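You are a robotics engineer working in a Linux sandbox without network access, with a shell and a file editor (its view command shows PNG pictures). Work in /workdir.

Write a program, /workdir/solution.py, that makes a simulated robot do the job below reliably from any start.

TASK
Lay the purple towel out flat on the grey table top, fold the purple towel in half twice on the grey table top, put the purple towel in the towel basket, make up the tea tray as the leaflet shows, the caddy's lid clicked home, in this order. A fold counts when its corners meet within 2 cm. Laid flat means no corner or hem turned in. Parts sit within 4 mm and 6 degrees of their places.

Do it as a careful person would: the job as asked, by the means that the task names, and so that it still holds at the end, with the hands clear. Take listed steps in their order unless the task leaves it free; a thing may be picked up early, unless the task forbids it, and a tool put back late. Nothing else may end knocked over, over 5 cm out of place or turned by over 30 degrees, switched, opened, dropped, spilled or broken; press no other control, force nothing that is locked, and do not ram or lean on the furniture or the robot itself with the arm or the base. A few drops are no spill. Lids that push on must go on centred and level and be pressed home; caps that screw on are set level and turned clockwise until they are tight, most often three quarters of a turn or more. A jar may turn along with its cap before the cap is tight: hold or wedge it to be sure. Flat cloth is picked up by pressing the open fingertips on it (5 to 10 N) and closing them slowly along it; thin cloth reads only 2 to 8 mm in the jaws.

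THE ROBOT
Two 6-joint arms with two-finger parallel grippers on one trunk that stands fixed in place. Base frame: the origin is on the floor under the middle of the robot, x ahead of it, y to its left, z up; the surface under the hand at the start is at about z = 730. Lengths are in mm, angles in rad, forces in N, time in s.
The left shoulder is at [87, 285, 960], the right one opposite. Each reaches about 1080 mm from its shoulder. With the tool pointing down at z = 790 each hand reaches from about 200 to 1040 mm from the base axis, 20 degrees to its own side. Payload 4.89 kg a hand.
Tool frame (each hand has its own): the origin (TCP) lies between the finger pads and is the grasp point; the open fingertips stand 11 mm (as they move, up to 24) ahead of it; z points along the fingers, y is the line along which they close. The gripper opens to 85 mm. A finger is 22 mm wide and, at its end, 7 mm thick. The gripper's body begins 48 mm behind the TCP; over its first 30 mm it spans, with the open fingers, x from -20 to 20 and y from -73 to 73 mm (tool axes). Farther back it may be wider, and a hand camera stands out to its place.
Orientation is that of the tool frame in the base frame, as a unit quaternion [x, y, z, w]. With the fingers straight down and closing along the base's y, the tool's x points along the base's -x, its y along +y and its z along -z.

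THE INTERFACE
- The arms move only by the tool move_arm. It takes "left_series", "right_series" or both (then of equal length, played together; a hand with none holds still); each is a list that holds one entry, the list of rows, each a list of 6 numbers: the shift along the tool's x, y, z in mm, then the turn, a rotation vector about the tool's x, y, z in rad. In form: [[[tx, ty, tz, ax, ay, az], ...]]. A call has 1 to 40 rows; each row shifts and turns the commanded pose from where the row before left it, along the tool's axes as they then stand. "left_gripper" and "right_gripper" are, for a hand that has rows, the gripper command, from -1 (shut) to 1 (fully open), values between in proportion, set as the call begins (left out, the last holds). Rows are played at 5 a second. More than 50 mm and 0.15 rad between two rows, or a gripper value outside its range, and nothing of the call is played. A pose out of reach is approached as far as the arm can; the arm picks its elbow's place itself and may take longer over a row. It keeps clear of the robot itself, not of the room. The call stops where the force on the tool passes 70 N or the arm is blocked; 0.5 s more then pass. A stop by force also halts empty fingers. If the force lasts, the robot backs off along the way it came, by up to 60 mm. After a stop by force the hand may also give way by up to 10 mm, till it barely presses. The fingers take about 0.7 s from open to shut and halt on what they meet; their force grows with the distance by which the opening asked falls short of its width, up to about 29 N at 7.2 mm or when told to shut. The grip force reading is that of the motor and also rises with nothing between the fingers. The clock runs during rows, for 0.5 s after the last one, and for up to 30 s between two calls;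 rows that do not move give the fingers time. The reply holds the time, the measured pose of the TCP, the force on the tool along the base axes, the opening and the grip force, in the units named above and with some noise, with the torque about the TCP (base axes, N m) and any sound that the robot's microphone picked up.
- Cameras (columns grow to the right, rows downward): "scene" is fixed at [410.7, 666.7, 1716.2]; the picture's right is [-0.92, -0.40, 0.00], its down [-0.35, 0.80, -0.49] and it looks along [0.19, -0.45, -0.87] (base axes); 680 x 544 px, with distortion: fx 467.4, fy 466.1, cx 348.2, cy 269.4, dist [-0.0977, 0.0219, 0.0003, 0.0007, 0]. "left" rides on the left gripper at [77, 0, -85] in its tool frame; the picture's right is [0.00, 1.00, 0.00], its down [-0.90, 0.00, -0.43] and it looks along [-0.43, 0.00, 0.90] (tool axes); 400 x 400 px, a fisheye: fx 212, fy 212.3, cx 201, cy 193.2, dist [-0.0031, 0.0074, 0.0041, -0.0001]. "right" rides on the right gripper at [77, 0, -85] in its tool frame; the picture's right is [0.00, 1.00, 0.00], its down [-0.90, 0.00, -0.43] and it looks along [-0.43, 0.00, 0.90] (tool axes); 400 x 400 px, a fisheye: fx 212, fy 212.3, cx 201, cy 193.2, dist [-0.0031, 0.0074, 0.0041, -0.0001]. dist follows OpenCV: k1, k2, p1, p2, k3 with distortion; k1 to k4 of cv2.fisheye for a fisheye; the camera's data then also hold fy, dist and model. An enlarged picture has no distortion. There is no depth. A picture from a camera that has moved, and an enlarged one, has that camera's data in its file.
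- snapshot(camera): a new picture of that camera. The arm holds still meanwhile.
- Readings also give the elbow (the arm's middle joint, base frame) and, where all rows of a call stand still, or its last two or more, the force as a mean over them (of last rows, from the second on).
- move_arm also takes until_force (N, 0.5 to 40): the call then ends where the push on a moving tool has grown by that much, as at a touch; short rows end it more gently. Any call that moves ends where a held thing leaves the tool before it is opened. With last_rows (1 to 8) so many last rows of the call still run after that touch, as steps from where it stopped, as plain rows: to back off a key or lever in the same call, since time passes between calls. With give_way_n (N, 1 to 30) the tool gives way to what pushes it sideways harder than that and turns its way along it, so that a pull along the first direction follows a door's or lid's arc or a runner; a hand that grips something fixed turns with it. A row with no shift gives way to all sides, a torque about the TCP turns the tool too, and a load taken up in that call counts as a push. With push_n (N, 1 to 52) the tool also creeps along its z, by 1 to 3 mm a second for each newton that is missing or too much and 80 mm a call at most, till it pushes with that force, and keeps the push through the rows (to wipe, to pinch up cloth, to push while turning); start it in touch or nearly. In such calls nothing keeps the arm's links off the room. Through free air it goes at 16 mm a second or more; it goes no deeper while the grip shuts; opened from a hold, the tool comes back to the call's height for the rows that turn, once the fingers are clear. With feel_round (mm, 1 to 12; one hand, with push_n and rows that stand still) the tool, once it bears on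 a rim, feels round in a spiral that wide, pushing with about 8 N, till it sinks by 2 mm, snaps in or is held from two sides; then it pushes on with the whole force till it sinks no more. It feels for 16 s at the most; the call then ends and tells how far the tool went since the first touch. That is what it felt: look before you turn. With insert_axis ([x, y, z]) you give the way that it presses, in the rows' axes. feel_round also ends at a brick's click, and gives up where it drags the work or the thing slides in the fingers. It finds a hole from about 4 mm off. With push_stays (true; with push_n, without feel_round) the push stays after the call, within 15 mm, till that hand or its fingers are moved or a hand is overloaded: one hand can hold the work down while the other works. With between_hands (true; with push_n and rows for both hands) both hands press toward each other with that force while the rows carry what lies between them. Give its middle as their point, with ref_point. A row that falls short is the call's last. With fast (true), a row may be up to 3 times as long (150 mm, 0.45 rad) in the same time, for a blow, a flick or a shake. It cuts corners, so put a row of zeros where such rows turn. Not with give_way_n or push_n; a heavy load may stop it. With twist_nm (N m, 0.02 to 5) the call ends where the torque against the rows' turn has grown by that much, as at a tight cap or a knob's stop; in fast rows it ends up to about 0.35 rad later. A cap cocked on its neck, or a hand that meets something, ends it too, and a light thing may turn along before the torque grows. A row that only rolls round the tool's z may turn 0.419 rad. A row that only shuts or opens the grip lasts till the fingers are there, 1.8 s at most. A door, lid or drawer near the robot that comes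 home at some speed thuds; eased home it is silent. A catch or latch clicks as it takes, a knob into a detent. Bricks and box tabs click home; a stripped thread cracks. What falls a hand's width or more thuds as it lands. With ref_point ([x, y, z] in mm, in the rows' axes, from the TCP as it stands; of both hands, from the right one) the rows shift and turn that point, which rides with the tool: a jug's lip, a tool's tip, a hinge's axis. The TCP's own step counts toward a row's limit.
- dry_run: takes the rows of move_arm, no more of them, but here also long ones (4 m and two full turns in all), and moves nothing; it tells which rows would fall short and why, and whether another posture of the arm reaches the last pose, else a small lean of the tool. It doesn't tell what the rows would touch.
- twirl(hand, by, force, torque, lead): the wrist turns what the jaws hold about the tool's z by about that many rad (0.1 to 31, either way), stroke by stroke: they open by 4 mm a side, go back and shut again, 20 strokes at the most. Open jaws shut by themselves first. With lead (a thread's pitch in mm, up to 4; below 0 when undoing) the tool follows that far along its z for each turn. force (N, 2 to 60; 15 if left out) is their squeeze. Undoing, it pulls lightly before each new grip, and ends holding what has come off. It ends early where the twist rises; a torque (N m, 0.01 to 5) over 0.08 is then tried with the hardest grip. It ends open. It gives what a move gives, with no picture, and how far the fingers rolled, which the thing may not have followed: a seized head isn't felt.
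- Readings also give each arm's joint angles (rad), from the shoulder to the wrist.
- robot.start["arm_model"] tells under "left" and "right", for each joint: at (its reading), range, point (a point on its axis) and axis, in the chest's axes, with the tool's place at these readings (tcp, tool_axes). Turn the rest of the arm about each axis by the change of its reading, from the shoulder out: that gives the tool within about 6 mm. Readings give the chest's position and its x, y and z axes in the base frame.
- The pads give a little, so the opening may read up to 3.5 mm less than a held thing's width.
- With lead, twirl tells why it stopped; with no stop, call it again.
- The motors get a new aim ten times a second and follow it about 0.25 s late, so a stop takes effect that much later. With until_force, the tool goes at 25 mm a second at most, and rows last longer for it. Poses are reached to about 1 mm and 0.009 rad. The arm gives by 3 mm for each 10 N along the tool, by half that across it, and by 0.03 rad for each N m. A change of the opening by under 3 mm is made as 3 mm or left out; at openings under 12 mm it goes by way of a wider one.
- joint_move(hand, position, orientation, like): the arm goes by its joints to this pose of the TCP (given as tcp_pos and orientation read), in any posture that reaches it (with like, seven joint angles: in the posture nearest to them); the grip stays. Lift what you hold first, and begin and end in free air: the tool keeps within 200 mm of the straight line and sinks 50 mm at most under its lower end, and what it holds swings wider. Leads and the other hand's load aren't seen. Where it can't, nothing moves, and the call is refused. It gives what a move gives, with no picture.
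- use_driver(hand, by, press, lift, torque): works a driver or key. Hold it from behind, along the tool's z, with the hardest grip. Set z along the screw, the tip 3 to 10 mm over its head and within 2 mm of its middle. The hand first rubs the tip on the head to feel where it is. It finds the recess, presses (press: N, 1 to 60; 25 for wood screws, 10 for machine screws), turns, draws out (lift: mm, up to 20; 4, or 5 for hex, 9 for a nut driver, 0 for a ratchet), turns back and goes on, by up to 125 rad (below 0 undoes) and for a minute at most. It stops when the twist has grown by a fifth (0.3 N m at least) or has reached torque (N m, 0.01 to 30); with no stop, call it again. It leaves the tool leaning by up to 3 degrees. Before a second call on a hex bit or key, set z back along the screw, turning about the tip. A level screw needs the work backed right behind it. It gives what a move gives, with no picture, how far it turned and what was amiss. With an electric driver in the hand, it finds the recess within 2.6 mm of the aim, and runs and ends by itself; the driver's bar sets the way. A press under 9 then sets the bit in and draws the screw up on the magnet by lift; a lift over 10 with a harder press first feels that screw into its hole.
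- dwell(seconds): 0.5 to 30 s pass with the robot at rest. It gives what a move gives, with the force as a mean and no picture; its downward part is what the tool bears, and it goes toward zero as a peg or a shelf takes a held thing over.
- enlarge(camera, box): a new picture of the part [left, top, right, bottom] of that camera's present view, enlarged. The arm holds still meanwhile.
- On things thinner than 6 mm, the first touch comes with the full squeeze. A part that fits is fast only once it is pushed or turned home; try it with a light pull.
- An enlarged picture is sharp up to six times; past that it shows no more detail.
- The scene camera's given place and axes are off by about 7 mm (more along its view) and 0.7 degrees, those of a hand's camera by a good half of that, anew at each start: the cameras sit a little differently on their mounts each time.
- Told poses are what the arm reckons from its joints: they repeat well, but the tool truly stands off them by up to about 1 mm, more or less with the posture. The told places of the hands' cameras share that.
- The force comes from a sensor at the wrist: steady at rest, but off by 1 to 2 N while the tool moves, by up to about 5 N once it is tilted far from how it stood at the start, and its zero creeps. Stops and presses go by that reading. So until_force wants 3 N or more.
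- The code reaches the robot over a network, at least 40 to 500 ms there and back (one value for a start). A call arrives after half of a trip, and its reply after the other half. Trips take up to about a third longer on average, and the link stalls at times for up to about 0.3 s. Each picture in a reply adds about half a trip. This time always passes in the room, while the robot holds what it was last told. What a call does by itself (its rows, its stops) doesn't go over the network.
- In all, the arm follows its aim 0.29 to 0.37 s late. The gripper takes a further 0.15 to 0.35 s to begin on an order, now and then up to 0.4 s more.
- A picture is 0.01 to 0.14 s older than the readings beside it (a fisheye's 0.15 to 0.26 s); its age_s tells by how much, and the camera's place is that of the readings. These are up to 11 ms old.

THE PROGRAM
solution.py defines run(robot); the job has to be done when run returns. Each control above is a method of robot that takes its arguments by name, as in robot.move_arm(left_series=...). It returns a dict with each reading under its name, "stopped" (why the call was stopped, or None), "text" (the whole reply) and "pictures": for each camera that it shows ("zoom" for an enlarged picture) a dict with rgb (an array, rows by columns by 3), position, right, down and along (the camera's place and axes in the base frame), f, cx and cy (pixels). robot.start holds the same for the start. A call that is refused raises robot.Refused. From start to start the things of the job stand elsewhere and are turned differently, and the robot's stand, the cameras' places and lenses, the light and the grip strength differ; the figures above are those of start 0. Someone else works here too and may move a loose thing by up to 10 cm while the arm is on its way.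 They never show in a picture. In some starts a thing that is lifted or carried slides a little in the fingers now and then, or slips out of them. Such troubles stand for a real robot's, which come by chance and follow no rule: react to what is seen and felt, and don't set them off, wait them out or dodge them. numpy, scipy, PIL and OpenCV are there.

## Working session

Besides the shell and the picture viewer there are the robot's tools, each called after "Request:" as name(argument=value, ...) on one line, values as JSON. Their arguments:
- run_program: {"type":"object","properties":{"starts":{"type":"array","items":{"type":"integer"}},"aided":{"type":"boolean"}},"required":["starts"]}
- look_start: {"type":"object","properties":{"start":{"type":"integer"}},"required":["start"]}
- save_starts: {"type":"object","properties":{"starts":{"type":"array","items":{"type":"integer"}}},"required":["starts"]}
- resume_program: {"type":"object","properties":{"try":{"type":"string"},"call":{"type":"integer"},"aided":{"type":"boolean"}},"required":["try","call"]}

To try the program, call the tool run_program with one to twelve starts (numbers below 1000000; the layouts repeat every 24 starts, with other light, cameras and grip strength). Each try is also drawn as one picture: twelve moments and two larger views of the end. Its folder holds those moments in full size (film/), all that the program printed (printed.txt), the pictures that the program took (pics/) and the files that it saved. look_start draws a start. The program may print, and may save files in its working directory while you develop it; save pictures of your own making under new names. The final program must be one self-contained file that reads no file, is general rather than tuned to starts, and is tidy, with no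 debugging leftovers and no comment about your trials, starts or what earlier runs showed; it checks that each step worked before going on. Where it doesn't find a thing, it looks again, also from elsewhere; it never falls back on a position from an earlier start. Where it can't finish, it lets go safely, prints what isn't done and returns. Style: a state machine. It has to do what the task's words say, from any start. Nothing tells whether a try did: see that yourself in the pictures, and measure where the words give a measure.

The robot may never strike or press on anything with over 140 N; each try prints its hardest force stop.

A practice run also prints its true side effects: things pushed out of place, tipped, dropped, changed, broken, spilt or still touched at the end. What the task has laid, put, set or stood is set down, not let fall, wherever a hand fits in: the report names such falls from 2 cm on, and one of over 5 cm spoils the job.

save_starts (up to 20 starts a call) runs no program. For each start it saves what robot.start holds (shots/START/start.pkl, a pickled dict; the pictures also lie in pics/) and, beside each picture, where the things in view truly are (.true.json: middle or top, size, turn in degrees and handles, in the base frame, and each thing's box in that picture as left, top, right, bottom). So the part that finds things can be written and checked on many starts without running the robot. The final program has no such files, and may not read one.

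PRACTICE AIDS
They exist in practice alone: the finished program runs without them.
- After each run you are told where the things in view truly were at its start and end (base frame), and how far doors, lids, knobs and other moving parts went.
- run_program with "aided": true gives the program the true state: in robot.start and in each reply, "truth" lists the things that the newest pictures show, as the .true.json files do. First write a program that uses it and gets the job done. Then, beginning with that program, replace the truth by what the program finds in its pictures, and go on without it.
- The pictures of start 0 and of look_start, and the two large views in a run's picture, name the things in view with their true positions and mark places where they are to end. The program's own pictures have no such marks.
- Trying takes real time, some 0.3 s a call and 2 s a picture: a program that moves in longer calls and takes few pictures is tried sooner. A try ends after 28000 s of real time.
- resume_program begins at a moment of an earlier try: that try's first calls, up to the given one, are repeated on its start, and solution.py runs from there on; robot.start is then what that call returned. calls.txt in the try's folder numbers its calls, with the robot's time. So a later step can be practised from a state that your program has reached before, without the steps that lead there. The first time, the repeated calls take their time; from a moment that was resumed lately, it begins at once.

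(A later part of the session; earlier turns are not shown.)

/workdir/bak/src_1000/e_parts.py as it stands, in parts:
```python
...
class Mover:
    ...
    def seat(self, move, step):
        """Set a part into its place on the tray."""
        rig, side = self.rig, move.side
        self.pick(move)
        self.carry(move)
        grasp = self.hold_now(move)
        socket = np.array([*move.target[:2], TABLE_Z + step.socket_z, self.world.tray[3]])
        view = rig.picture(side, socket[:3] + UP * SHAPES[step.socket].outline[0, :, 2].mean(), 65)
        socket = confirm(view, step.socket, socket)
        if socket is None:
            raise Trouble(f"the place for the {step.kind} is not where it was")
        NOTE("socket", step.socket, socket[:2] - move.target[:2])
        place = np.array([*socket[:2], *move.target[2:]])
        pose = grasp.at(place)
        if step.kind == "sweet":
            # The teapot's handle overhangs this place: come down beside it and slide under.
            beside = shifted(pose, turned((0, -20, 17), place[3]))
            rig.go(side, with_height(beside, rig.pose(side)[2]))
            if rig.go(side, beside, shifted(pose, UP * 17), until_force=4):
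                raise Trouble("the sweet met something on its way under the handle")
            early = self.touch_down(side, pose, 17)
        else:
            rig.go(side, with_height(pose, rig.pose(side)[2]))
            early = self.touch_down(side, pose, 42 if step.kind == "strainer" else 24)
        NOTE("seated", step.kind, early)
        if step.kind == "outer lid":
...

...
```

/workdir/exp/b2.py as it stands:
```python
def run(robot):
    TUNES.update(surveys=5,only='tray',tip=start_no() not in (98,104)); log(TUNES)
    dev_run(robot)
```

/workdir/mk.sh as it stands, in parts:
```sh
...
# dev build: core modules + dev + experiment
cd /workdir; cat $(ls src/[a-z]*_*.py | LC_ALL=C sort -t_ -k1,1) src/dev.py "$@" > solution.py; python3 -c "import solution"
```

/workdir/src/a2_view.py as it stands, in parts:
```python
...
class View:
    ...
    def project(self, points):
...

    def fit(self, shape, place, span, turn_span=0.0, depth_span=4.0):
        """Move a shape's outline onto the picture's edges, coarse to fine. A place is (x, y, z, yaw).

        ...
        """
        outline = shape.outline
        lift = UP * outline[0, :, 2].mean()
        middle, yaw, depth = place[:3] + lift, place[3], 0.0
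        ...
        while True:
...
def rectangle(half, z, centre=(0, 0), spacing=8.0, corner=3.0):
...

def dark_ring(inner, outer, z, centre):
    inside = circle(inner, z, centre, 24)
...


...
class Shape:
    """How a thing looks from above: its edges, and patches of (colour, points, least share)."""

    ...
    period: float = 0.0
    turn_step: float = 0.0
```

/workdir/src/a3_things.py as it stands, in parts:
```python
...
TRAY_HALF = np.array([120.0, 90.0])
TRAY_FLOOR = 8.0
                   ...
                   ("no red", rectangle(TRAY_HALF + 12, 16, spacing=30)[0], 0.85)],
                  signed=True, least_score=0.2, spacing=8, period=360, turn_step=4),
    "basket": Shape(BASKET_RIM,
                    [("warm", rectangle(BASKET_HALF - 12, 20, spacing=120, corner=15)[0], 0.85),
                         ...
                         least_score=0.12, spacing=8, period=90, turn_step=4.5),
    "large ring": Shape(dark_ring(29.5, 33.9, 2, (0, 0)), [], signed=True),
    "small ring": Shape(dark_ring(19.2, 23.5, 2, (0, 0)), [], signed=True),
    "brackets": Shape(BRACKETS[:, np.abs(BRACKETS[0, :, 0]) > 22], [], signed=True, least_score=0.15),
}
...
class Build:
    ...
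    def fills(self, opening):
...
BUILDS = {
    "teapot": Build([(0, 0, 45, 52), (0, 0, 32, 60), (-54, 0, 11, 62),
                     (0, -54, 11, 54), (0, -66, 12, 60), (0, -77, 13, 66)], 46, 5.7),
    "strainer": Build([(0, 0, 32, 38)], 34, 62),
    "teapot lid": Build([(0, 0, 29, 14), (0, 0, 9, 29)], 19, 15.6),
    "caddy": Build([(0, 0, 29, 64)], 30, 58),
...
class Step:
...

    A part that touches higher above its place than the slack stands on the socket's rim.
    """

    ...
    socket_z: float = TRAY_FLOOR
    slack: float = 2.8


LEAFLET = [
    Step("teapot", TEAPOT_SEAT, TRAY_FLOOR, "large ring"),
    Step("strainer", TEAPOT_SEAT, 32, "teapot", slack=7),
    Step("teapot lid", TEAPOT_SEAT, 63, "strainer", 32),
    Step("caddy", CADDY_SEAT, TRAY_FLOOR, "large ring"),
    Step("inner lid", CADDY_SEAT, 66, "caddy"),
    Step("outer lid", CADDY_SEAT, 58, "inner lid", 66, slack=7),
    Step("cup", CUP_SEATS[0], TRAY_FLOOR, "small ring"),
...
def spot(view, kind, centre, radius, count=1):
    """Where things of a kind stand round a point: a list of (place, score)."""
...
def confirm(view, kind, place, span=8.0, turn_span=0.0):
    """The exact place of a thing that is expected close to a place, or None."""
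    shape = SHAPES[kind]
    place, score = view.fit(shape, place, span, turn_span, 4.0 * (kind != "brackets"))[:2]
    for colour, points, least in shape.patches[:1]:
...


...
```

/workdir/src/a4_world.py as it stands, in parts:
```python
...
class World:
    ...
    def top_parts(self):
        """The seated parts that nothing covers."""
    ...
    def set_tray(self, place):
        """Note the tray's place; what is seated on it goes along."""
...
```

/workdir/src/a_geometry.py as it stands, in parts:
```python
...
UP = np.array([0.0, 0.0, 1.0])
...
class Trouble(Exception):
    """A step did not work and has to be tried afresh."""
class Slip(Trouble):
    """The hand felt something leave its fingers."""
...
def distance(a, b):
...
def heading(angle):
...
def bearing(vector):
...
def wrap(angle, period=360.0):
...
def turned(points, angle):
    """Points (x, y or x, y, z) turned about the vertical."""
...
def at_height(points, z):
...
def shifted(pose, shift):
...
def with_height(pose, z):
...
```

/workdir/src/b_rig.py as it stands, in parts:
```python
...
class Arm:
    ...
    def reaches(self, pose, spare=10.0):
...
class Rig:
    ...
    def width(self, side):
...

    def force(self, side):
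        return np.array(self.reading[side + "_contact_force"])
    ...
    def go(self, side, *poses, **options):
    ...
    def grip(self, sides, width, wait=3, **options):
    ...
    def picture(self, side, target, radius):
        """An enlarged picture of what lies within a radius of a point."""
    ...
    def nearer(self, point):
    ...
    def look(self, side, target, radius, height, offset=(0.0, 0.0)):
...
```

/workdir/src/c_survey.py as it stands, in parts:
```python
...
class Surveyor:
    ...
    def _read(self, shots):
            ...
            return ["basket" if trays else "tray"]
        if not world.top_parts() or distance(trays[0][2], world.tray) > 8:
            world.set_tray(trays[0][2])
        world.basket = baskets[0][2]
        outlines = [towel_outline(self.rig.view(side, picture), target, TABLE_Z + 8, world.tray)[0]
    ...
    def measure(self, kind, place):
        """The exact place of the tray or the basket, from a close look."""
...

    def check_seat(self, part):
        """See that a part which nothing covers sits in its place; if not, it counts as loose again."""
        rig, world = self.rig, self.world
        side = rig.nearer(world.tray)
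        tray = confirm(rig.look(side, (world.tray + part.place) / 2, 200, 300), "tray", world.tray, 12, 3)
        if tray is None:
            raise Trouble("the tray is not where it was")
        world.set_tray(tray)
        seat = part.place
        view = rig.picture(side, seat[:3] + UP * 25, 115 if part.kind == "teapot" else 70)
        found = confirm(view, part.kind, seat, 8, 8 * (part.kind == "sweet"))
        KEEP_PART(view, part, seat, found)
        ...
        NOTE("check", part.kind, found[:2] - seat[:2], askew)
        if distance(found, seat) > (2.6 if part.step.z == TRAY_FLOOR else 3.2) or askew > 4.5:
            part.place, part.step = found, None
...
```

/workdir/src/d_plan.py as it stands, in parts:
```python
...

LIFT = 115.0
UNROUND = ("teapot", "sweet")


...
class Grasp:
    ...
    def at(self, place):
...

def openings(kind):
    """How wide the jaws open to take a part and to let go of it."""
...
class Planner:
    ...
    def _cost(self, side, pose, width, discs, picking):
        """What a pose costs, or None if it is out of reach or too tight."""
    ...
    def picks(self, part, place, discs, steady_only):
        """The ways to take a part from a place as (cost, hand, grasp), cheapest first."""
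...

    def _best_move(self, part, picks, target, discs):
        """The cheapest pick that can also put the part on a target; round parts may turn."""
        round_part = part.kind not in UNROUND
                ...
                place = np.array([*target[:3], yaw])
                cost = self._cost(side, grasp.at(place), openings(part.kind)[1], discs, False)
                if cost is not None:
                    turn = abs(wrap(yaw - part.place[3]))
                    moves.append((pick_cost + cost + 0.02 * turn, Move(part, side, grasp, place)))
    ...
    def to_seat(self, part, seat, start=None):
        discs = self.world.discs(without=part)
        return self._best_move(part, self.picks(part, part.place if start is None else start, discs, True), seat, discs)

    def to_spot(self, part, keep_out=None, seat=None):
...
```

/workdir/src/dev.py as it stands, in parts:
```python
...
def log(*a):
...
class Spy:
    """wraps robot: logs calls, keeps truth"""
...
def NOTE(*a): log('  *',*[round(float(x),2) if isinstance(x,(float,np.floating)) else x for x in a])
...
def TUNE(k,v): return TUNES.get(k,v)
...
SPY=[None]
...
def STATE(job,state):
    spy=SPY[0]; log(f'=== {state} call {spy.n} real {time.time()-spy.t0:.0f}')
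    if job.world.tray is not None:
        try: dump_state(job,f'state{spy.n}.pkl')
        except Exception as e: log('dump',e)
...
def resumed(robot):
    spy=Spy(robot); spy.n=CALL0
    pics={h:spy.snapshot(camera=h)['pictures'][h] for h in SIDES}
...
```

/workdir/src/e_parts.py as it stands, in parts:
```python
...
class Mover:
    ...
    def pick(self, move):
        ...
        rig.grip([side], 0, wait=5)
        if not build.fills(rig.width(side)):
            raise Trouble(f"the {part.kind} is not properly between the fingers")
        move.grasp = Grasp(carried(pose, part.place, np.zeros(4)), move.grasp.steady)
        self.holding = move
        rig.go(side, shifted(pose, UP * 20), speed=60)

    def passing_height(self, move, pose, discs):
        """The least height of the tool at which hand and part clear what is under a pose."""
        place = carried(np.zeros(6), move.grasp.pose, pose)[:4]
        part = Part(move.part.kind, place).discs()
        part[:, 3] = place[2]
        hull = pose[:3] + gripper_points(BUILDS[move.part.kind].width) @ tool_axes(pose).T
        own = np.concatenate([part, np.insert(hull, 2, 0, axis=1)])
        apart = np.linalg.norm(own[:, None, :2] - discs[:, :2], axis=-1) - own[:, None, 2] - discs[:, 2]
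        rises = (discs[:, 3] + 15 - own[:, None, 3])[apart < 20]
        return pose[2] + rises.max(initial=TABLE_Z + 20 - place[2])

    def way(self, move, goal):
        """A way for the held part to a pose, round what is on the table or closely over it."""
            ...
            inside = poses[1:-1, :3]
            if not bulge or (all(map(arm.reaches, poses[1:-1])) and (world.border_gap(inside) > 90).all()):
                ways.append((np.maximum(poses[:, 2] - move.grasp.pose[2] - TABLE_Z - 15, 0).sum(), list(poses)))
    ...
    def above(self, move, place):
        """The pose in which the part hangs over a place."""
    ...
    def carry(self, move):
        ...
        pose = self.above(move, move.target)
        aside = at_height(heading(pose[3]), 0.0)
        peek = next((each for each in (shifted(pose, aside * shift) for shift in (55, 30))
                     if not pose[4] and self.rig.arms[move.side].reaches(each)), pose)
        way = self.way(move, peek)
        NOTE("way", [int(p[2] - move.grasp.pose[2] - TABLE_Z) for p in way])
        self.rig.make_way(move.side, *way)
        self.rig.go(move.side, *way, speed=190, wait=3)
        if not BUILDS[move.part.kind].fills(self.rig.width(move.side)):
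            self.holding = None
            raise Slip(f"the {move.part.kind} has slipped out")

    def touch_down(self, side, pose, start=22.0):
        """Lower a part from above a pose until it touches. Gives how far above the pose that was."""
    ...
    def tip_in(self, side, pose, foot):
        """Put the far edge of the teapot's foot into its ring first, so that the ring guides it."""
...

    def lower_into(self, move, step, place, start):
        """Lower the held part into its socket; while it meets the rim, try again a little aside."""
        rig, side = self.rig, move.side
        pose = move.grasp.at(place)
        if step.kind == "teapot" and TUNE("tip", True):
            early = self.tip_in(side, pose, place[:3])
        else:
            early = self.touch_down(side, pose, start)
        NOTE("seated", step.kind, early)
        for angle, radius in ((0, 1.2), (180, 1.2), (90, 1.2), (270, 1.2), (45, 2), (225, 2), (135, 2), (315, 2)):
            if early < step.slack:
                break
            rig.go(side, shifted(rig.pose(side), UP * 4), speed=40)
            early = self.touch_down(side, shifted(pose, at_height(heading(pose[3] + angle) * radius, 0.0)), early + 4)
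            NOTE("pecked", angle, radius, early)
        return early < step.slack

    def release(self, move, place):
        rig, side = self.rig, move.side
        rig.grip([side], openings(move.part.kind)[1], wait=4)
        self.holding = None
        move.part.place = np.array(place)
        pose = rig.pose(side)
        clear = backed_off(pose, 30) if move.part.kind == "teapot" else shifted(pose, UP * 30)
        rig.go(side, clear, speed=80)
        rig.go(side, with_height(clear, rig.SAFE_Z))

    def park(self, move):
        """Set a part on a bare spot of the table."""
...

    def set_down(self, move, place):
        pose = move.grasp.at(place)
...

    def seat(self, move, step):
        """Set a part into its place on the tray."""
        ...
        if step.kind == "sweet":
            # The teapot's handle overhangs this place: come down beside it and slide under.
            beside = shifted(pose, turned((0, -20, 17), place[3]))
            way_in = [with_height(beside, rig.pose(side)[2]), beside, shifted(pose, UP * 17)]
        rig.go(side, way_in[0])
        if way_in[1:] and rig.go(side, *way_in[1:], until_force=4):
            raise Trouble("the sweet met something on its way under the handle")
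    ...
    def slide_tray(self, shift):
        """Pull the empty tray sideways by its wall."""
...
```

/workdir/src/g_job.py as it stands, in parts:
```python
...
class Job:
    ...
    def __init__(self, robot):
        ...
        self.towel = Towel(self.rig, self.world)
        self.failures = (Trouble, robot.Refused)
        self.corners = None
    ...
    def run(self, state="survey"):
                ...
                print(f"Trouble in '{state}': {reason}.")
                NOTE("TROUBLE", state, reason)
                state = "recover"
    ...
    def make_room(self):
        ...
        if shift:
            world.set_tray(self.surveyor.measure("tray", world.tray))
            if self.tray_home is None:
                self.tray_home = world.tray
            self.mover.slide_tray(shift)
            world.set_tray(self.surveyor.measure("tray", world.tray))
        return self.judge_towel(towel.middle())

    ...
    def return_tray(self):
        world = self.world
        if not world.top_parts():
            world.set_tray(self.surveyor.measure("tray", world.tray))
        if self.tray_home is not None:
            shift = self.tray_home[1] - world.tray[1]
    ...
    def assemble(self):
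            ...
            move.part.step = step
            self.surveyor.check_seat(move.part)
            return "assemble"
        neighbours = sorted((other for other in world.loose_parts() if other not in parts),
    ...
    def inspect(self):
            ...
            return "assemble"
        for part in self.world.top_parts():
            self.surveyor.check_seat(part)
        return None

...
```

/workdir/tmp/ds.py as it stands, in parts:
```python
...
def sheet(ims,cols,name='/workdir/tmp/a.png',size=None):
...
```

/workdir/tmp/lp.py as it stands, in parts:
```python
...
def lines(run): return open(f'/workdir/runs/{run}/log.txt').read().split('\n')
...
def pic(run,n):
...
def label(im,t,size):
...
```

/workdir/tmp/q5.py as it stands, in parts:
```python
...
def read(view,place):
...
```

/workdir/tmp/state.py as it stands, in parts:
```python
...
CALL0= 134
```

```bash
cd /workdir; awk '/PART sweet/{c++} c>=1' runs/050_start117/log.txt | grep -v enlarge | cut -c1-170 | head -24; echo; grep -n -B6 -A3 "TROUBLE" runs/050_start104/log.txt | grep -v enlarge | cut -c1-200 | head -30; grep -n -B7 "inner lid is not properly" runs/050_start119/log.txt | cut -c1-170
```

```text
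PART sweet true off [ 1.6 -2. ] z 738.0 yaw 0.0 tilt 0.0 tray err [-0.7 -1.4]
  * check sweet [ 0.1 -4.5] 1.24
=== assemble call 349 real 1124
  * park sweet [741.5 316.  738.   84.9] left [741.5 316.  770.5 299.9   0.    0. ] [572.  187.  730.   84.9]
   #350 655.2 l [741.7, 315.8, 885.9, -60.0, -0.4, 0.2] F[-0.9, -0.2, -0.3] w55.9 g0.1 j-62   
   #352 657.3 l [742.0, 315.9, 825.1, -60.0, -0.4, 0.2] F[-0.1, 0.4, 0.5] w55.9 g0.1 j-62   
   #354 660.5 l [741.9, 316.1, 770.2, -60.0, -0.4, 0.2] F[-0.2, -1.0, 0.0] w55.9 g0.0 j-62 {'until_force': 6}  
   #355 662.6 l [741.2, 314.7, 772.4, -61.0, 0.1, -0.1] F[-2.6, -1.4, 4.3] w27.6 g28.8 j-63   
  * TROUBLE assemble the sweet is not properly between the fingers
=== recover call 355 real 1149
   #356 664.9 l [741.2, 314.7, 772.4, -61.2, 0.1, -0.1] F[-0.5, 0.0, 0.7] w40.5 g0.1 j-64   
   #357 667.3 l [741.2, 314.7, 909.7, -60.8, -0.0, -0.2] F[-1.2, -0.5, -0.8] w40.5 g0.1 j-63   
=== survey call 357 real 1153
   #358 670.7 l [690.9, 546.6, 1058.4, 0.1, -4.9, 0.3] F[-0.6, -1.1, -0.3] w85.1 g0.0 j-22   
   #360 673.4 l [888.7, 546.8, 1074.5, 0.2, 7.2, 0.2] F[-1.1, -0.4, -0.5] w85.1 g0.1 j-18   
   #362 676.6 l [889.1, 282.1, 1074.9, 0.2, 7.2, 0.2] F[-0.4, -0.2, -0.2] w85.1 g0.2 j1   
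   #364 679.4 l [691.5, 281.7, 1058.3, 0.2, -5.2, 0.4] F[-0.8, -0.5, 0.3] w85.1 g0.1 j1   
   #366 682.5 l [691.7, 16.9, 1057.5, 0.2, -5.2, 0.4] F[-0.6, 0.6, 0.6] w85.1 g0.0 j22   
   #368 685.3 l [863.9, 53.9, 1079.9, 0.0, 10.9, -2.6] F[-1.1, 0.7, -1.0] w85.1 g0.0 j16   
   #370 689.9 l [369.8, 519.3, 1020.3, 0.3, 0.1, 0.3] F[-0.7, -0.4, -0.2] w85.1 g0.1 j-42   
   #371 694.1 r [889.0, -247.4, 1075.1, 0.0, 6.8, 0.0] F[0.4, -0.3, 0.0] w85.1 g0.1 j3   
   #373 696.8 r [691.7, -247.6, 1058.7, -0.0, -5.2, 0.3] F[0.6, -0.4, 0.3] w85.1 g0.1 j3   
   #375 700.0 r [692.1, -512.3, 1058.0, -0.0, -5.2, 0.3] F[0.8, 0.0, -0.2] w85.1 g0.0 j-20   
   #377 702.8 r [889.6, -511.7, 1073.9, -0.1, 6.8, 0.2] F[-0.6, -0.6, 0.1] w85.1 g0.1 j-16   

438-   #339 629.3 l [646.2, -147.9, 778.3, -29.9, 0.1, 0.0] F[0.0, 0.1, 0.5] w80.4 g0.2 j5 {'until_force': 6}  
439-   #340 631.7 l [646.2, -148.0, 778.5, -29.9, 0.1, 0.0] F[-0.3, -0.2, 0.3] w56.1 g39.4 j5   
440-   #341 633.0 l [646.3, -147.8, 798.8, -29.9, 0.1, 0.0] F[-0.5, -0.3, -1.8] w56.1 g39.1 j5   
441-  * way [20, 41, 61, 72, 73, 73, 73, 73, 73, 73, 73, 73, 73, 61, 44, 20, 23, 35, 35, 35, 48, 60]
442-   #342 635.6 l [693.1, -5.9, 851.4, -20.9, 0.0, 0.0] F[-0.4, -0.8, -0.4] w0.0 g3.7 j3  stopped in row 8 (left hand): the held thing left the tool; the commanded pose is now the  
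443:  * TROUBLE assemble stopped in row 8 (left hand): the held thing left the tool; the commanded pose is now the measured one
444-=== recover call 342 real 1144
445-   #343 637.4 l [692.9, -6.0, 851.4, -21.0, -0.1, -0.0] F[-0.3, 0.0, 0.0] w12.0 g0.1 j3   
446-   #344 639.0 l [692.9, -5.8, 910.6, -21.0, -0.1, -0.0] F[0.3, -0.7, -0.7] w12.0 g0.0 j3   
--
505-   #390 744.8 l [632.0, -112.8, 777.8, -29.7, -0.3, 0.2] F[-0.6, -0.1, -0.1] w80.0 g0.0 j3 {'until_force': 6}  
506-   #391 747.2 l [632.0, -112.9, 778.1, -29.7, -0.2, -0.1] F[-0.4, 0.4, 0.1] w58.0 g39.5 j3   
507-   #392 748.4 l [632.2, -112.9, 798.3, -29.7, -0.1, 0.1] F[-0.4, 0.3, 0.6] w58.8 g0.1 j3   
508-  * way [20, 40, 61, 73, 73, 73, 73, 73, 73, 73, 73, 61, 49, 25, 20, 23, 35, 35, 35, 48, 60]
509-   #393 754.3 l [802.6, 320.6, 837.5, -0.1, 0.1, 0.1] F[-1.0, -0.6, -1.2] w50.8 g37.9 j-3   
510:  * TROUBLE assemble the caddy has slipped out
511-=== recover call 393 real 1310
512-   #394 756.1 l [802.6, 320.6, 837.5, -0.1, 0.1, 0.1] F[-0.9, -0.7, -0.6] w63.2 g0.2 j-3   
513-   #395 758.0 l [803.4, 322.0, 909.6, -0.1, 0.2, 0.1] F[-0.6, -0.1, -1.0] w63.2 g0.2 j-3   
--
559-  * leaflet 0.46 [1075.4  103.4  730.     1. ]
560-  * trays [np.float32(0.52), np.float32(0.5), np.float32(0.46), np.float32(0.42), np.float32(0.42)] baskets [np.float32(0.44), np.float32(0.42), np.float32(0.4), np.float32(0.38), np.float32(0.34)
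561-  * missing ['caddy']
562-=== return_tray call 437 real 1515
563-=== assemble call 437 real 1515
564:  * TROUBLE assemble the caddy was not found
565-=== recover call 437 real 1515
566-=== survey call 437 real 1515
567-   #438 888.4 l [743.9, 544.9, 1057.9, -0.1, -4.9, -0.2] F[0.0, -0.4, -0.4] w85.3 g0.1 j-21   
--
193-  * seat inner lid [659.9 -72.8 730.    0. ] left [659.9 -72.8 762.7 330.    0.    0. ] [705.4 377.4 796.   40. ]
194-   #150 312.1 l [658.1, -73.1, 876.5, -30.0, -0.1, 0.1] F[-0.4, -0.4, 0.2] w34.8 g0.1 j-0   
195-   #151 enlarge {'camera': 'left', 'box': [137, 111, 267, 241]}
196-   #152 314.1 l [659.2, -74.2, 816.2, -30.0, -0.1, 0.1] F[-0.4, -0.9, 0.3] w34.8 g0.1 j-0   
197-   #153 enlarge {'camera': 'left', 'box': [118, 119, 286, 287]}
198-   #154 317.5 l [659.4, -74.0, 761.6, -30.0, -0.1, 0.1] F[-0.6, -0.2, 0.5] w34.8 g0.0 j-0 {'until_force': 6}  
199-   #155 319.9 l [659.4, -74.0, 761.6, -30.0, -0.1, 0.1] F[-0.4, -0.1, 0.3] w0.0 g24.3 j-0   
200:  * TROUBLE assemble the inner lid is not properly between the fingers
```

View /workdir/runs/050_start104/film.png

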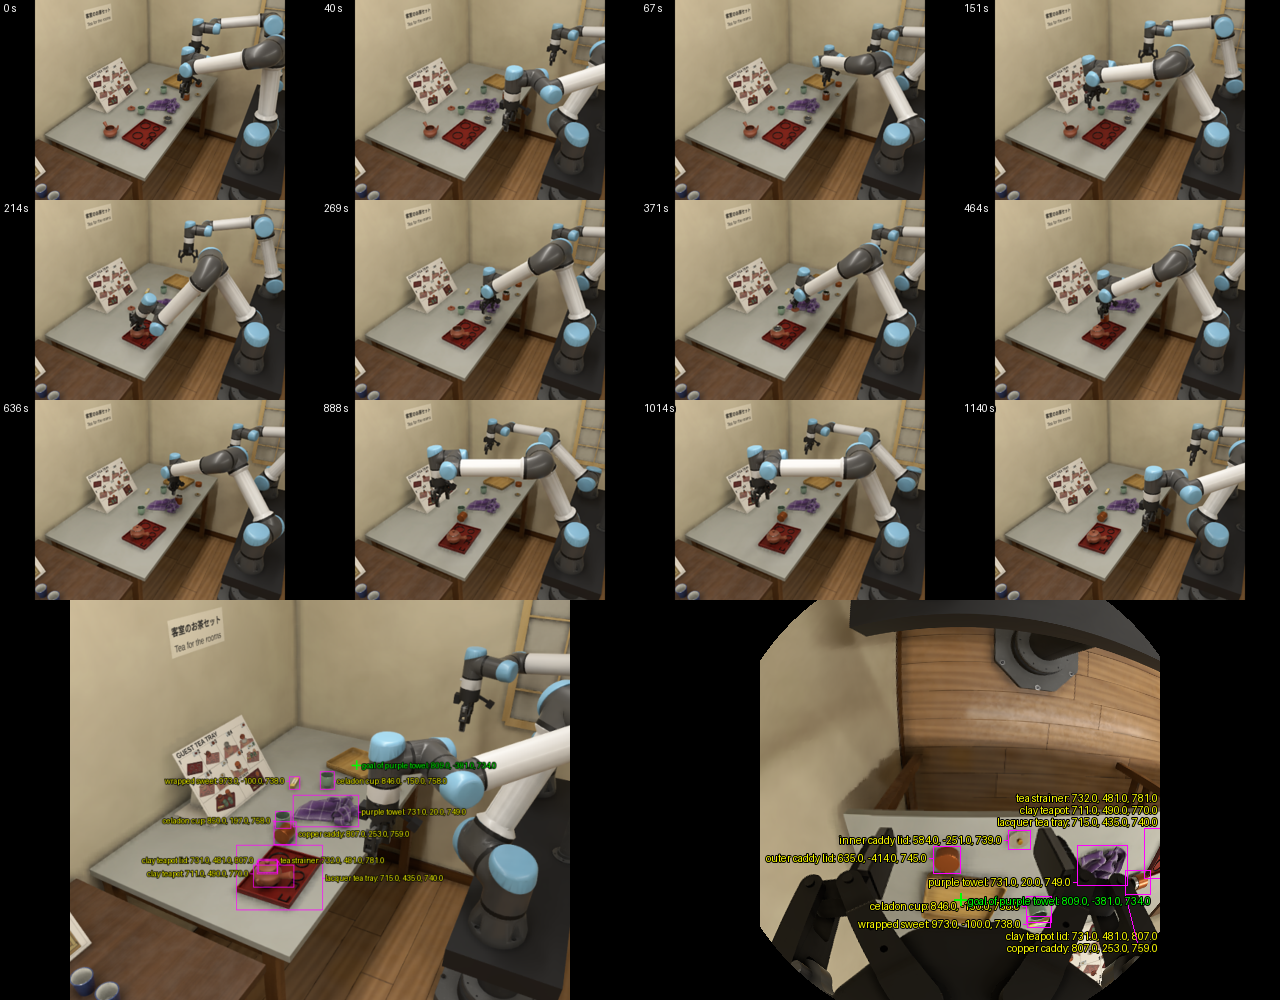

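```bash
cd /workdir; python3 - <<'E'
import re,glob
for d in sorted(glob.glob('runs/04[5-9]_*')+glob.glob('runs/050_*')):
    try: L=open(d+'/log.txt').read().split('\n')
    except: continue
    part=None; n=0; ev=[]
    for i,l in enumerate(L):
        m=re.match(r'  \* (seat|relay|park) ([a-z ]+?) \[',l)
        if m: part=m[2]; n+=1; i0=i
        if 'TROUBLE' in l and ('left the tool' in l or 'slipped' in l) and ('assemble' in l or 'make_room' in l):
            mv=[x for x in L[i0:i] if re.match(r'   #\d+ [\d.]+ [lr] ',x)][-1]
            z=re.search(r'\[(.*?)\]',mv)[1].split(',')[2]
            miss=next((x for x in L[i:] if '* missing' in x),'')
            ev.append(f"{part}@{z.strip()} n{n} {re.search(r'row \d+',l)[0] if 'row' in l else 'w'} {miss[12:] if '[]' not in miss else ''}")
    if n: print(d[5:],n,ev)
E
```

```text
048_start78 22 []
048_start81 19 ['sweet@770.1 n17 row 4 ', "sweet@770.0 n19 row 3 ['sweet']"]
048_start82 16 []
048_start83 27 []
048_start84 28 ['inner lid@782.6 n19 row 11 ', 'outer lid@783.1 n21 row 28 ']
048_start85 16 ['outer lid@806.1 n10 row 7 ', 'sweet@782.0 n14 row 20 ']
048_start86 17 []
048_start87 20 ['strainer@802.5 n3 row 6 ', 'inner lid@835.1 n7 row 27 ']
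048_start89 48 []
048_start90 18 []
048_start91 17 ["cup@804.2 n16 row 7 ['cup']"]
048_start92 49 []
050_start100 86 []
050_start103 77 []
050_start104 14 ['caddy@851.4 n12 row 8 ', "caddy@837.5 n14 w ['caddy']"]
050_start112 3 []
050_start117 20 []
050_start119 74 ['cup@885.9 n53 row 6 ', 'cup@818.4 n69 row 2 ', "cup@889.1 n74 row 6 ['cup']"]
050_start97 13 []
050_start98 82 []
```

```bash
cd /workdir/tmp; cat > fa.py <<'E'
from lp import *
ims=[]
for run,name in (('048_start81','sweet'),('048_start91','cup'),('050_start119','cup'),('050_start104','caddy')):
    L=lines(run); i=max(i for i,l in enumerate(L) if '* missing' in l and name in l)
    calls=[int(m[1]) for l in L[:i] for m in [re.match(r'   #(\d+) enlarge',l)] if m][-10:]
    tr=[l for l in L[:i] if 'left the tool' in l or 'w50.8' in l][-2 if name!='caddy' else -1]
    p=np.array(re.search(r'\[(.*?)\]',tr)[1].split(',')[:3],float); p[2]=745
    vs=sorted((pic(run,c) for c in calls),key=lambda v:np.linalg.norm(v.project(p)-v.rgb.shape[0]/2))
    ims+= [label(v.rgb,run,480) for v in vs[:2]]
sheet(ims,4)
E
python3 fa.py
```

```text
(no output)
```

View /workdir/tmp/a.png

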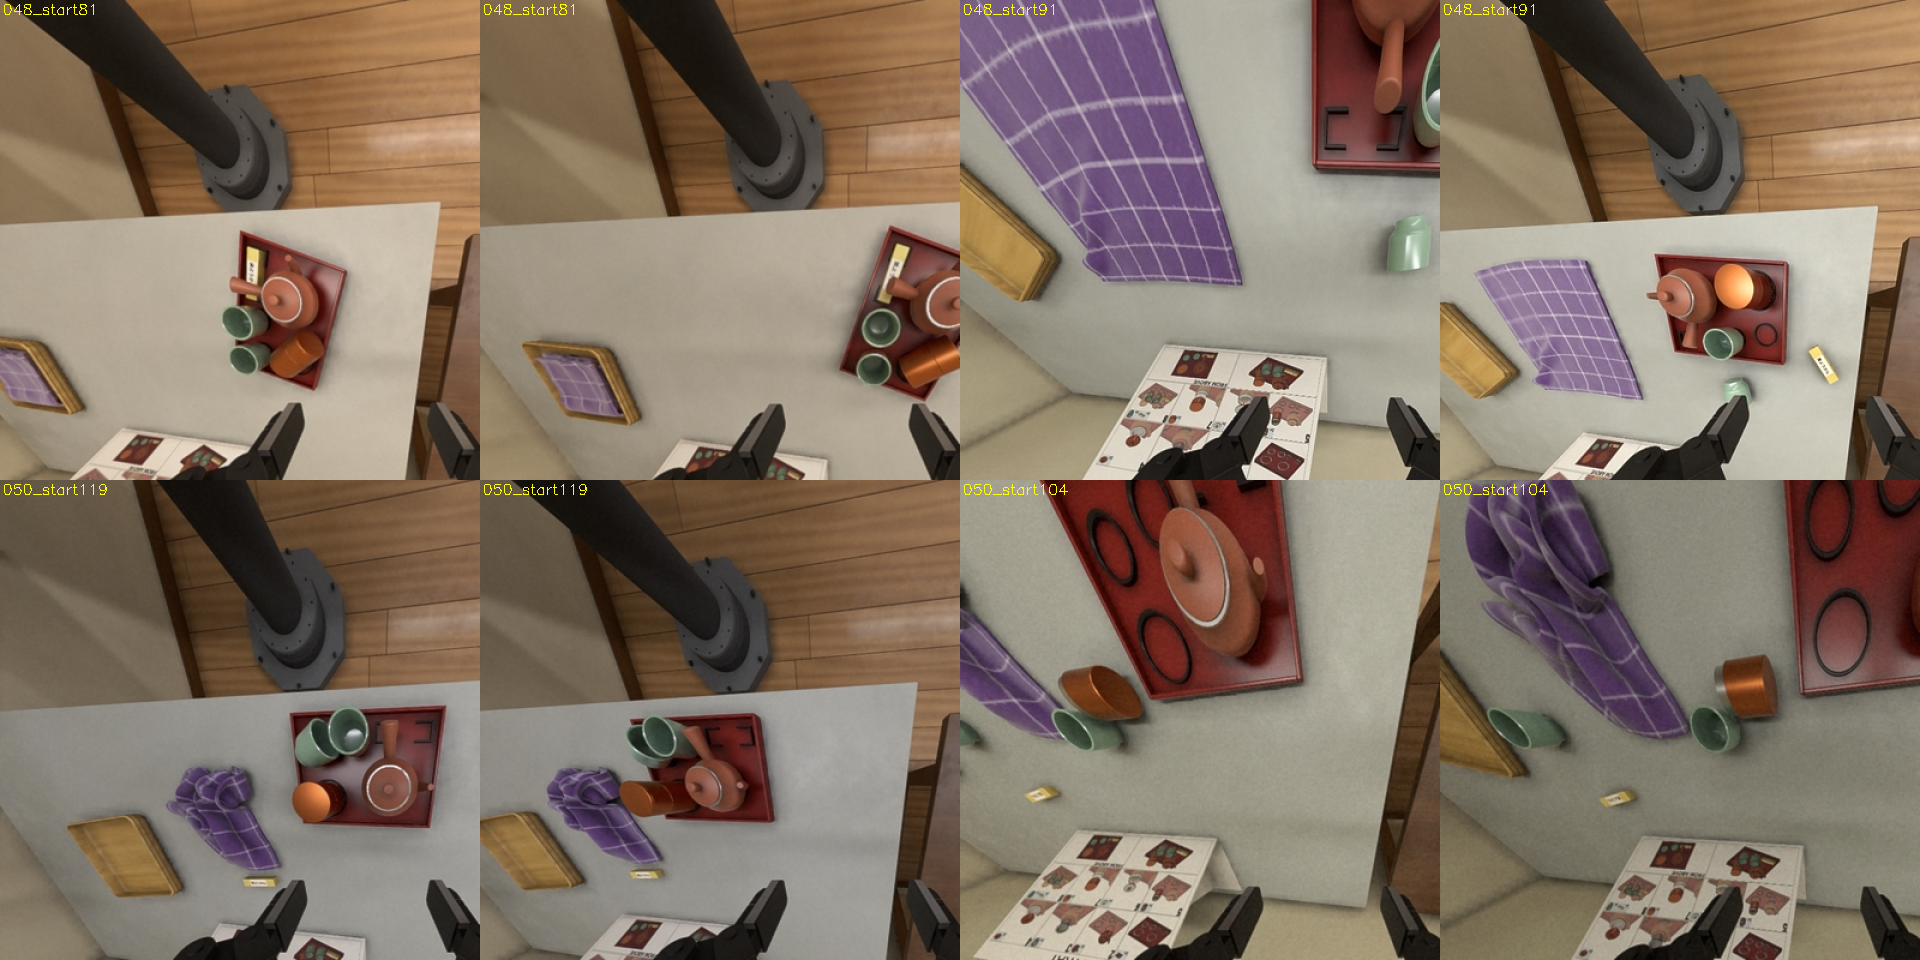

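```bash
cd /workdir; cp -r src bak/src_1750; python3 - <<'E'
def sub(f,a,b):
    s=open('src/'+f).read(); assert s.count(a)==1,(f,a,s.count(a)); open('src/'+f,'w').write(s.replace(a,b))
# shapes
sub('a2_view.py','''    turn_step: float = 0.0
''','''    turn_step: float = 0.0
    depth_span: float = 4.0
''')
sub('a2_view.py','def fit(self, shape, place, span, turn_span=0.0, depth_span=4.0):','def fit(self, shape, place, span, turn_span=0.0, depth_span=None):')
sub('a2_view.py','''        outline = shape.outline
        lift''','''        outline, depth_span = shape.outline, depth_span or shape.depth_span
        lift''')
sub('a3_things.py','''                  signed=True, least_score=0.2, spacing=8, period=360, turn_step=4),
''','''                  signed=True, least_score=0.2, spacing=8, period=360, turn_step=4, depth_span=0),
    "tray rim": Shape(rectangle(TRAY_HALF, 20, spacing=5),
                      [("red", rectangle(TRAY_HALF - 6, 16, spacing=30)[0], 0.55)], signed=True, depth_span=0),
''')
sub('a3_things.py','[], signed=True, least_score=0.15),','[], signed=True, least_score=0.15, depth_span=0),')
sub('a3_things.py','view.fit(shape, place, span, turn_span, 4.0 * (kind != "brackets"))[:2]','view.fit(shape, place, span, turn_span)[:2]')
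sub('a3_things.py','''def dark_ring''','''def dark_ring''') if 0 else None
sub('a3_things.py','"large ring": Shape(dark_ring(29.5, 33.9, 2, (0, 0))','"large ring": Shape(dark_ring(29.5, 33.9, 3, (0, 0))')
sub('a3_things.py','"small ring": Shape(dark_ring(19.2, 23.5, 2, (0, 0))','"small ring": Shape(dark_ring(19.2, 23.5, 3, (0, 0))')
# survey
sub('c_survey.py','''        if not world.top_parts() or distance(trays[0][2], world.tray) > 8:
            world.set_tray(trays[0][2])
''','''        tray = trays[0][2]
        if world.top_parts():
            # With its rings covered, the tray looks the same either way round.
            tray[3] = world.tray[3] + wrap(tray[3] - world.tray[3], 180)
        world.set_tray(tray)
''')
sub('c_survey.py','''    def check_seat(self, part):
        """See that a part which nothing covers sits in its place; if not, it counts as loose again."""
        rig, world = self.rig, self.world
        side = rig.nearer(world.tray)
        tray = confirm(rig.look(side, (world.tray + part.place) / 2, 200, 300), "tray", world.tray, 12, 3)
        if tray is None:
            raise Trouble("the tray is not where it was")
        world.set_tray(tray)
        seat = part.place
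        view = rig.picture(side, seat[:3] + UP * 25, 115 if part.kind == "teapot" else 70)
''','''    def measure_tray(self):
        self.world.set_tray(self.measure("tray rim", self.world.tray))

    def check_seat(self, part):
        """See that a part which nothing covers sits in its place; if not, it counts as loose again."""
        rig, world, seat = self.rig, self.world, part.place
        view = rig.picture(rig.nearer(world.tray), seat[:3] + UP * 25, 115 if part.kind == "teapot" else 70)
''')
sub('c_survey.py','> (2.6 if part.step.z == TRAY_FLOOR else 3.2) or askew > 4.5:','> 3.7 or askew > 5:')
sub('g_job.py','''            world.set_tray(self.surveyor.measure("tray", world.tray))
            if self.tray_home is None:
                self.tray_home = world.tray
            self.mover.slide_tray(shift)
            world.set_tray(self.surveyor.measure("tray", world.tray))
''','''            self.surveyor.measure_tray()
            if self.tray_home is None:
                self.tray_home = world.tray
            self.mover.slide_tray(shift)
            self.surveyor.measure_tray()
''')
sub('g_job.py','''        if not world.top_parts():
            world.set_tray(self.surveyor.measure("tray", world.tray))
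''','''        self.surveyor.measure_tray()
''')
sub('g_job.py','''            self.surveyor.check_seat(move.part)
''','''            self.surveyor.measure_tray()
            self.surveyor.check_seat(move.part)
''')
sub('g_job.py','''        for part in self.world.top_parts():
            self.surveyor.check_seat(part)
''','''        self.surveyor.measure_tray()
        for part in self.world.top_parts():
            self.surveyor.check_seat(part)
''')
sub('g_job.py','self.failures = (Trouble, robot.Refused)','self.failures = (Trouble, robot.Refused, ArithmeticError, LookupError, ValueError, cv2.error)')
sub('g_job.py','NOTE("TROUBLE", state, reason)','NOTE("TROUBLE", state, reason, TRACE(reason))')
# planner
sub('d_plan.py','LIFT = 115.0\n','LIFT = 115.0\nPEEK = 55.0\n')
sub('d_plan.py','''    def _best_move(self, part, picks, target, discs):
        """The cheapest pick that can also put the part on a target; round parts may turn."""''','''    def _best_move(self, part, picks, target, discs, peek=0.0):
        """The cheapest pick that can put the part on a target and reach beyond it; round parts may turn."""''')
sub('d_plan.py','''                cost = self._cost(side, grasp.at(place), openings(part.kind)[1], discs, False)
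                if cost is not None:
''','''                pose = grasp.at(place)
                cost = self._cost(side, pose, openings(part.kind)[1], discs, False)
                if cost is not None and self.rig.arms[side].reaches(peeking(shifted(pose, UP * LIFT), peek)):
''')
sub('d_plan.py','''        return self._best_move(part, self.picks(part, part.place if start is None else start, discs, True), seat, discs)
''','''        picks = self.picks(part, part.place if start is None else start, discs, True)
        return self._best_move(part, picks, seat, discs, PEEK)
''')
sub('d_plan.py','''def openings(kind):''','''def peeking(pose, length):
    """The pose moved on until the camera, rather than the held part, is over the same spot."""
    return shifted(pose, at_height(heading(pose[3]) * length, 0.0))


def openings(kind):''')
# mover
sub('e_parts.py','''        rig.go(side, shifted(pose, UP * 20), speed=60)
''','''        rig.go(side, shifted(pose, UP * 20), speed=60)
        if part.kind == "sweet" and distance(part.place, self.world.seat(LEAFLET[-1])) < 15:
            rig.go(side, self.beside_handle(shifted(pose, UP * 20)), speed=60)
        self.check_hold()

    def check_hold(self):
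        move = self.holding
        if not BUILDS[move.part.kind].fills(self.rig.width(move.side)) or self.rig.squeeze(move.side) < 8:
            raise Slip(f"the {move.part.kind} has slid in the fingers")

    def beside_handle(self, pose):
        """The teapot's handle overhangs the sweet's place; this pose is next to that and clear of it."""
        return shifted(pose, turned((0, -20, 0), self.world.tray[3]))
''')
sub('e_parts.py','''        if not build.fills(rig.width(side)):
''','''        if not (build.fills(rig.width(side)) or part.kind == "sweet" and 20 < rig.width(side) < 32):
''')
sub('e_parts.py','if not bulge or (all','if abs(bulge) < 1 or (all')
sub('e_parts.py','''        aside = at_height(heading(pose[3]), 0.0)
        peek = next((each for each in (shifted(pose, aside * shift) for shift in (55, 30))
                     if not pose[4] and self.rig.arms[move.side].reaches(each)), pose)
''','''        peek = next((each for each in (peeking(pose, PEEK), peeking(pose, PEEK / 2))
                     if not pose[4] and self.rig.arms[move.side].reaches(each)), pose)
''')
sub('e_parts.py','''speed=190, wait=3)
        if not BUILDS[move.part.kind].fills(self.rig.width(move.side)):
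            self.holding = None
            raise Slip(f"the {move.part.kind} has slipped out")
''','''speed=150, wait=3)
        self.check_hold()
''')
s=open('src/e_parts.py').read()
a=s.index('    def lower_into'); b=s.index('    def release')
s=s[:a]+'''    def lower_into(self, move, step, place, start):
        """Lower the held part into its socket. On the rim, try aside, first where the rim pushes it."""
        rig, side = self.rig, move.side
        pose, unloaded = move.grasp.at(place), rig.force(side)
        if step.kind == "teapot":
            early = self.tip_in(side, pose, place[:3])
        else:
            early = self.touch_down(side, pose, start)
        NOTE("seated", step.kind, early)
        if early < step.slack or early > step.rim + 2.5:
            return early < step.slack

        def sinks():
            rig.grip([side], 0, wait=6, push_n=5)
            NOTE("pecked", turned(rig.pose(side)[:3] - pose[:3], -pose[3]), turned(rig.force(side) - unloaded, -pose[3]))
            return rig.pose(side)[2] - pose[2] < step.slack

        if sinks():
            return True
        pushed = bearing(rig.force(side) - unloaded)
        for angle in pushed + np.array([0, 60, -60, 180, 120, -120]):
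            over = with_height(pose, pose[2] + step.rim + 1.5)
            rig.go(side, with_height(rig.pose(side), over[2]), shifted(over, at_height(heading(angle) * 2.2, 0.0)), speed=30)
            if sinks():
                return True
        return False

'''+s[b:]
a=s.index('    def set_down'); b=s.index('    def seat(')
s=s[:a]+'''    def set_down(self, move, place, start=22.0):
        pose = move.grasp.at(place)
        self.rig.go(move.side, with_height(pose, self.rig.pose(move.side)[2]))
        NOTE("set down", move.part.kind, self.touch_down(move.side, pose, start))
        self.release(move, place)

    def put_back(self):
        """Set a part that is still held back where it came from; it may hang lower than it did."""
        rig, move = self.rig, self.holding
        if move and rig.width(move.side) > 1.5:
            if distance(rig.pose(move.side), move.grasp.at(move.part.place)) > 5:
                way = self.way(move, self.above(move, move.part.place))
                rig.go(move.side, *[shifted(pose, UP * 20) for pose in way], speed=120)
            self.set_down(move, move.part.place, min(45, rig.pose(move.side)[2] - move.grasp.at(move.part.place)[2]))
        self.holding = None

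'''+s[b:]
open('src/e_parts.py','w').write(s)
sub('e_parts.py','''            # The teapot's handle overhangs this place: come down beside it and slide under.
            beside = shifted(pose, turned((0, -20, 17), place[3]))
''','''            beside = self.beside_handle(shifted(pose, UP * 17))
''')
sub('e_parts.py','''        rig.go(side, way_in[0])
''','''        rig.go(side, way_in[0], wait=3)
''')
sub('b_rig.py','''    def force(self, side):''','''    def squeeze(self, side):
        return self.reading[side + "_grip_force"]

    def force(self, side):''')
sub('a3_things.py','''    A part that touches higher above its place than the slack stands on the socket's rim.
''','''    A part that touches higher above its place than the slack is not in; the rim is that much above it.
''')
sub('a3_things.py','''    slack: float = 2.8
''','''    slack: float = 2.8
    rim: float = 6.5
''')
sub('a3_things.py','"teapot", slack=7)','"teapot", slack=7, rim=32)')
sub('a3_things.py','66, slack=7)','66, slack=7, rim=16.5)')
s=open('src/dev.py').read()
s+='''def TRACE(e):
    import traceback
    return '' if isinstance(e,Trouble) else 'UNEXPECTED '+traceback.format_exc()
'''
s=s.replace("    spy=SPY[0]; log(f'=== {state}","    spy=SPY[0]\n    if spy.n-getattr(spy,'n0',0)>TUNE('calls',750): raise RuntimeError('dev call limit')\n    log(f'=== {state}").replace("spy=Spy(robot); spy.n=CALL0","spy=Spy(robot); spy.n=spy.n0=CALL0")
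open('src/dev.py','w').write(s)
E
./mk.sh exp/b2.py; cat tmp/fake.py; grep -h "^   #" runs/050_start1{03,17}/log.txt | awk '$0 ~ / g[0-9]/' | grep -oE "w[0-9.]+ g[0-9.]+" | awk '{w=substr($1,2); g=substr($2,2); if (g>0.6) print int(w), int(g)}' | sort | uniq -c | sort -k2n | awk '{printf "%s:w%s g%s  ",$1,$2,$3}'
```

```text
from ds import *
from solution import *
import solution, time
class Fake:
    Refused=RuntimeError
    def __init__(s,n=4,verbose=True):
        s.start=pickle.load(open(f'/workdir/shots/{n}/start.pkl','rb')); s.r={k:v for k,v in s.start.items() if k!='pictures'}; s.r['text']=''; s.r['stopped']=None; s.verbose=verbose; s.w=5
    def move_arm(s,**k):
        for h in SIDES:
            if h+'_series' in k:
                p=np.array(s.r[h+'_tcp_pos'],float); R=Rotation.from_quat(s.r[h+'_orientation'])
                for row in k[h+'_series'][0]:
                    assert np.linalg.norm(row[:3])<=50 and np.linalg.norm(row[3:])<=0.15,row
                    p=p+R.apply(row[:3]); R=R*Rotation.from_rotvec(row[3:])
                s.r[h+'_tcp_pos']=p; s.r[h+'_orientation']=R.as_quat()
                if h+'_gripper' in k: s.r[h+'_grip_width']=max(s.w,(k[h+'_gripper']+1)*42.5)
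                if s.verbose: print('  ',h[0],pose_from(p,R.as_matrix()),len(k[h+'_series'][0]),round(s.r[h+'_grip_width']),{a:b for a,b in k.items() if not a.endswith(('series','gripper'))})
        return dict(s.r)
def mk(run,call,n=4,verbose=True):
    f=Fake(n,verbose); job=Job(f); load_state(job,pickle.load(open(f'/workdir/runs/{run}/state{call}.pkl','rb'))); return f,job
if __name__=='__main__':
    for V in (dict(splay=45),dict(hem=True,splay=45,press=0)):
        solution.TUNES.clear(); solution.TUNES.update(V)
        f,job=mk('040_start64',151,16); print('spread',V); job.towel.spread()
    f,job=mk('040_start64',179,16); print('fold2'); job.towel.fold_second(job.corners)
    f,job=mk('040_start64',199,16); T=job.towel; T.last_held=[job.corners[0]]; print('turn'); g=T.turn_pad(job.corners)
    k=g+turned(job.corners-job.corners.mean(0),55); print('stow'); T.stow(k)
2:w5 g26  7:w5 g28  44:w5 g27  5:w12 g29  14:w12 g28  1:w15 g29  11:w15 g28  3:w16 g28  3:w16 g29  1:w20 g29  6:w20 g28  1:w26 g29  1:w27 g28  1:w37 g27  2:w38 g27  7:w52 g29  47:w52 g28  9:w53 g29  58:w53 g28  1:w54 g27  38:w54 g29  164:w54 g28  4:w55 g27  32:w55 g29  120:w55 g28  1:w56 g29  11:w56 g28  1:w57 g27  6:w57 g29  41:w57 g28  1:w58 g29  5:w58 g28  2:w61 g29  4:w61 g28  5:w62 g29  7:w62 g28  
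```

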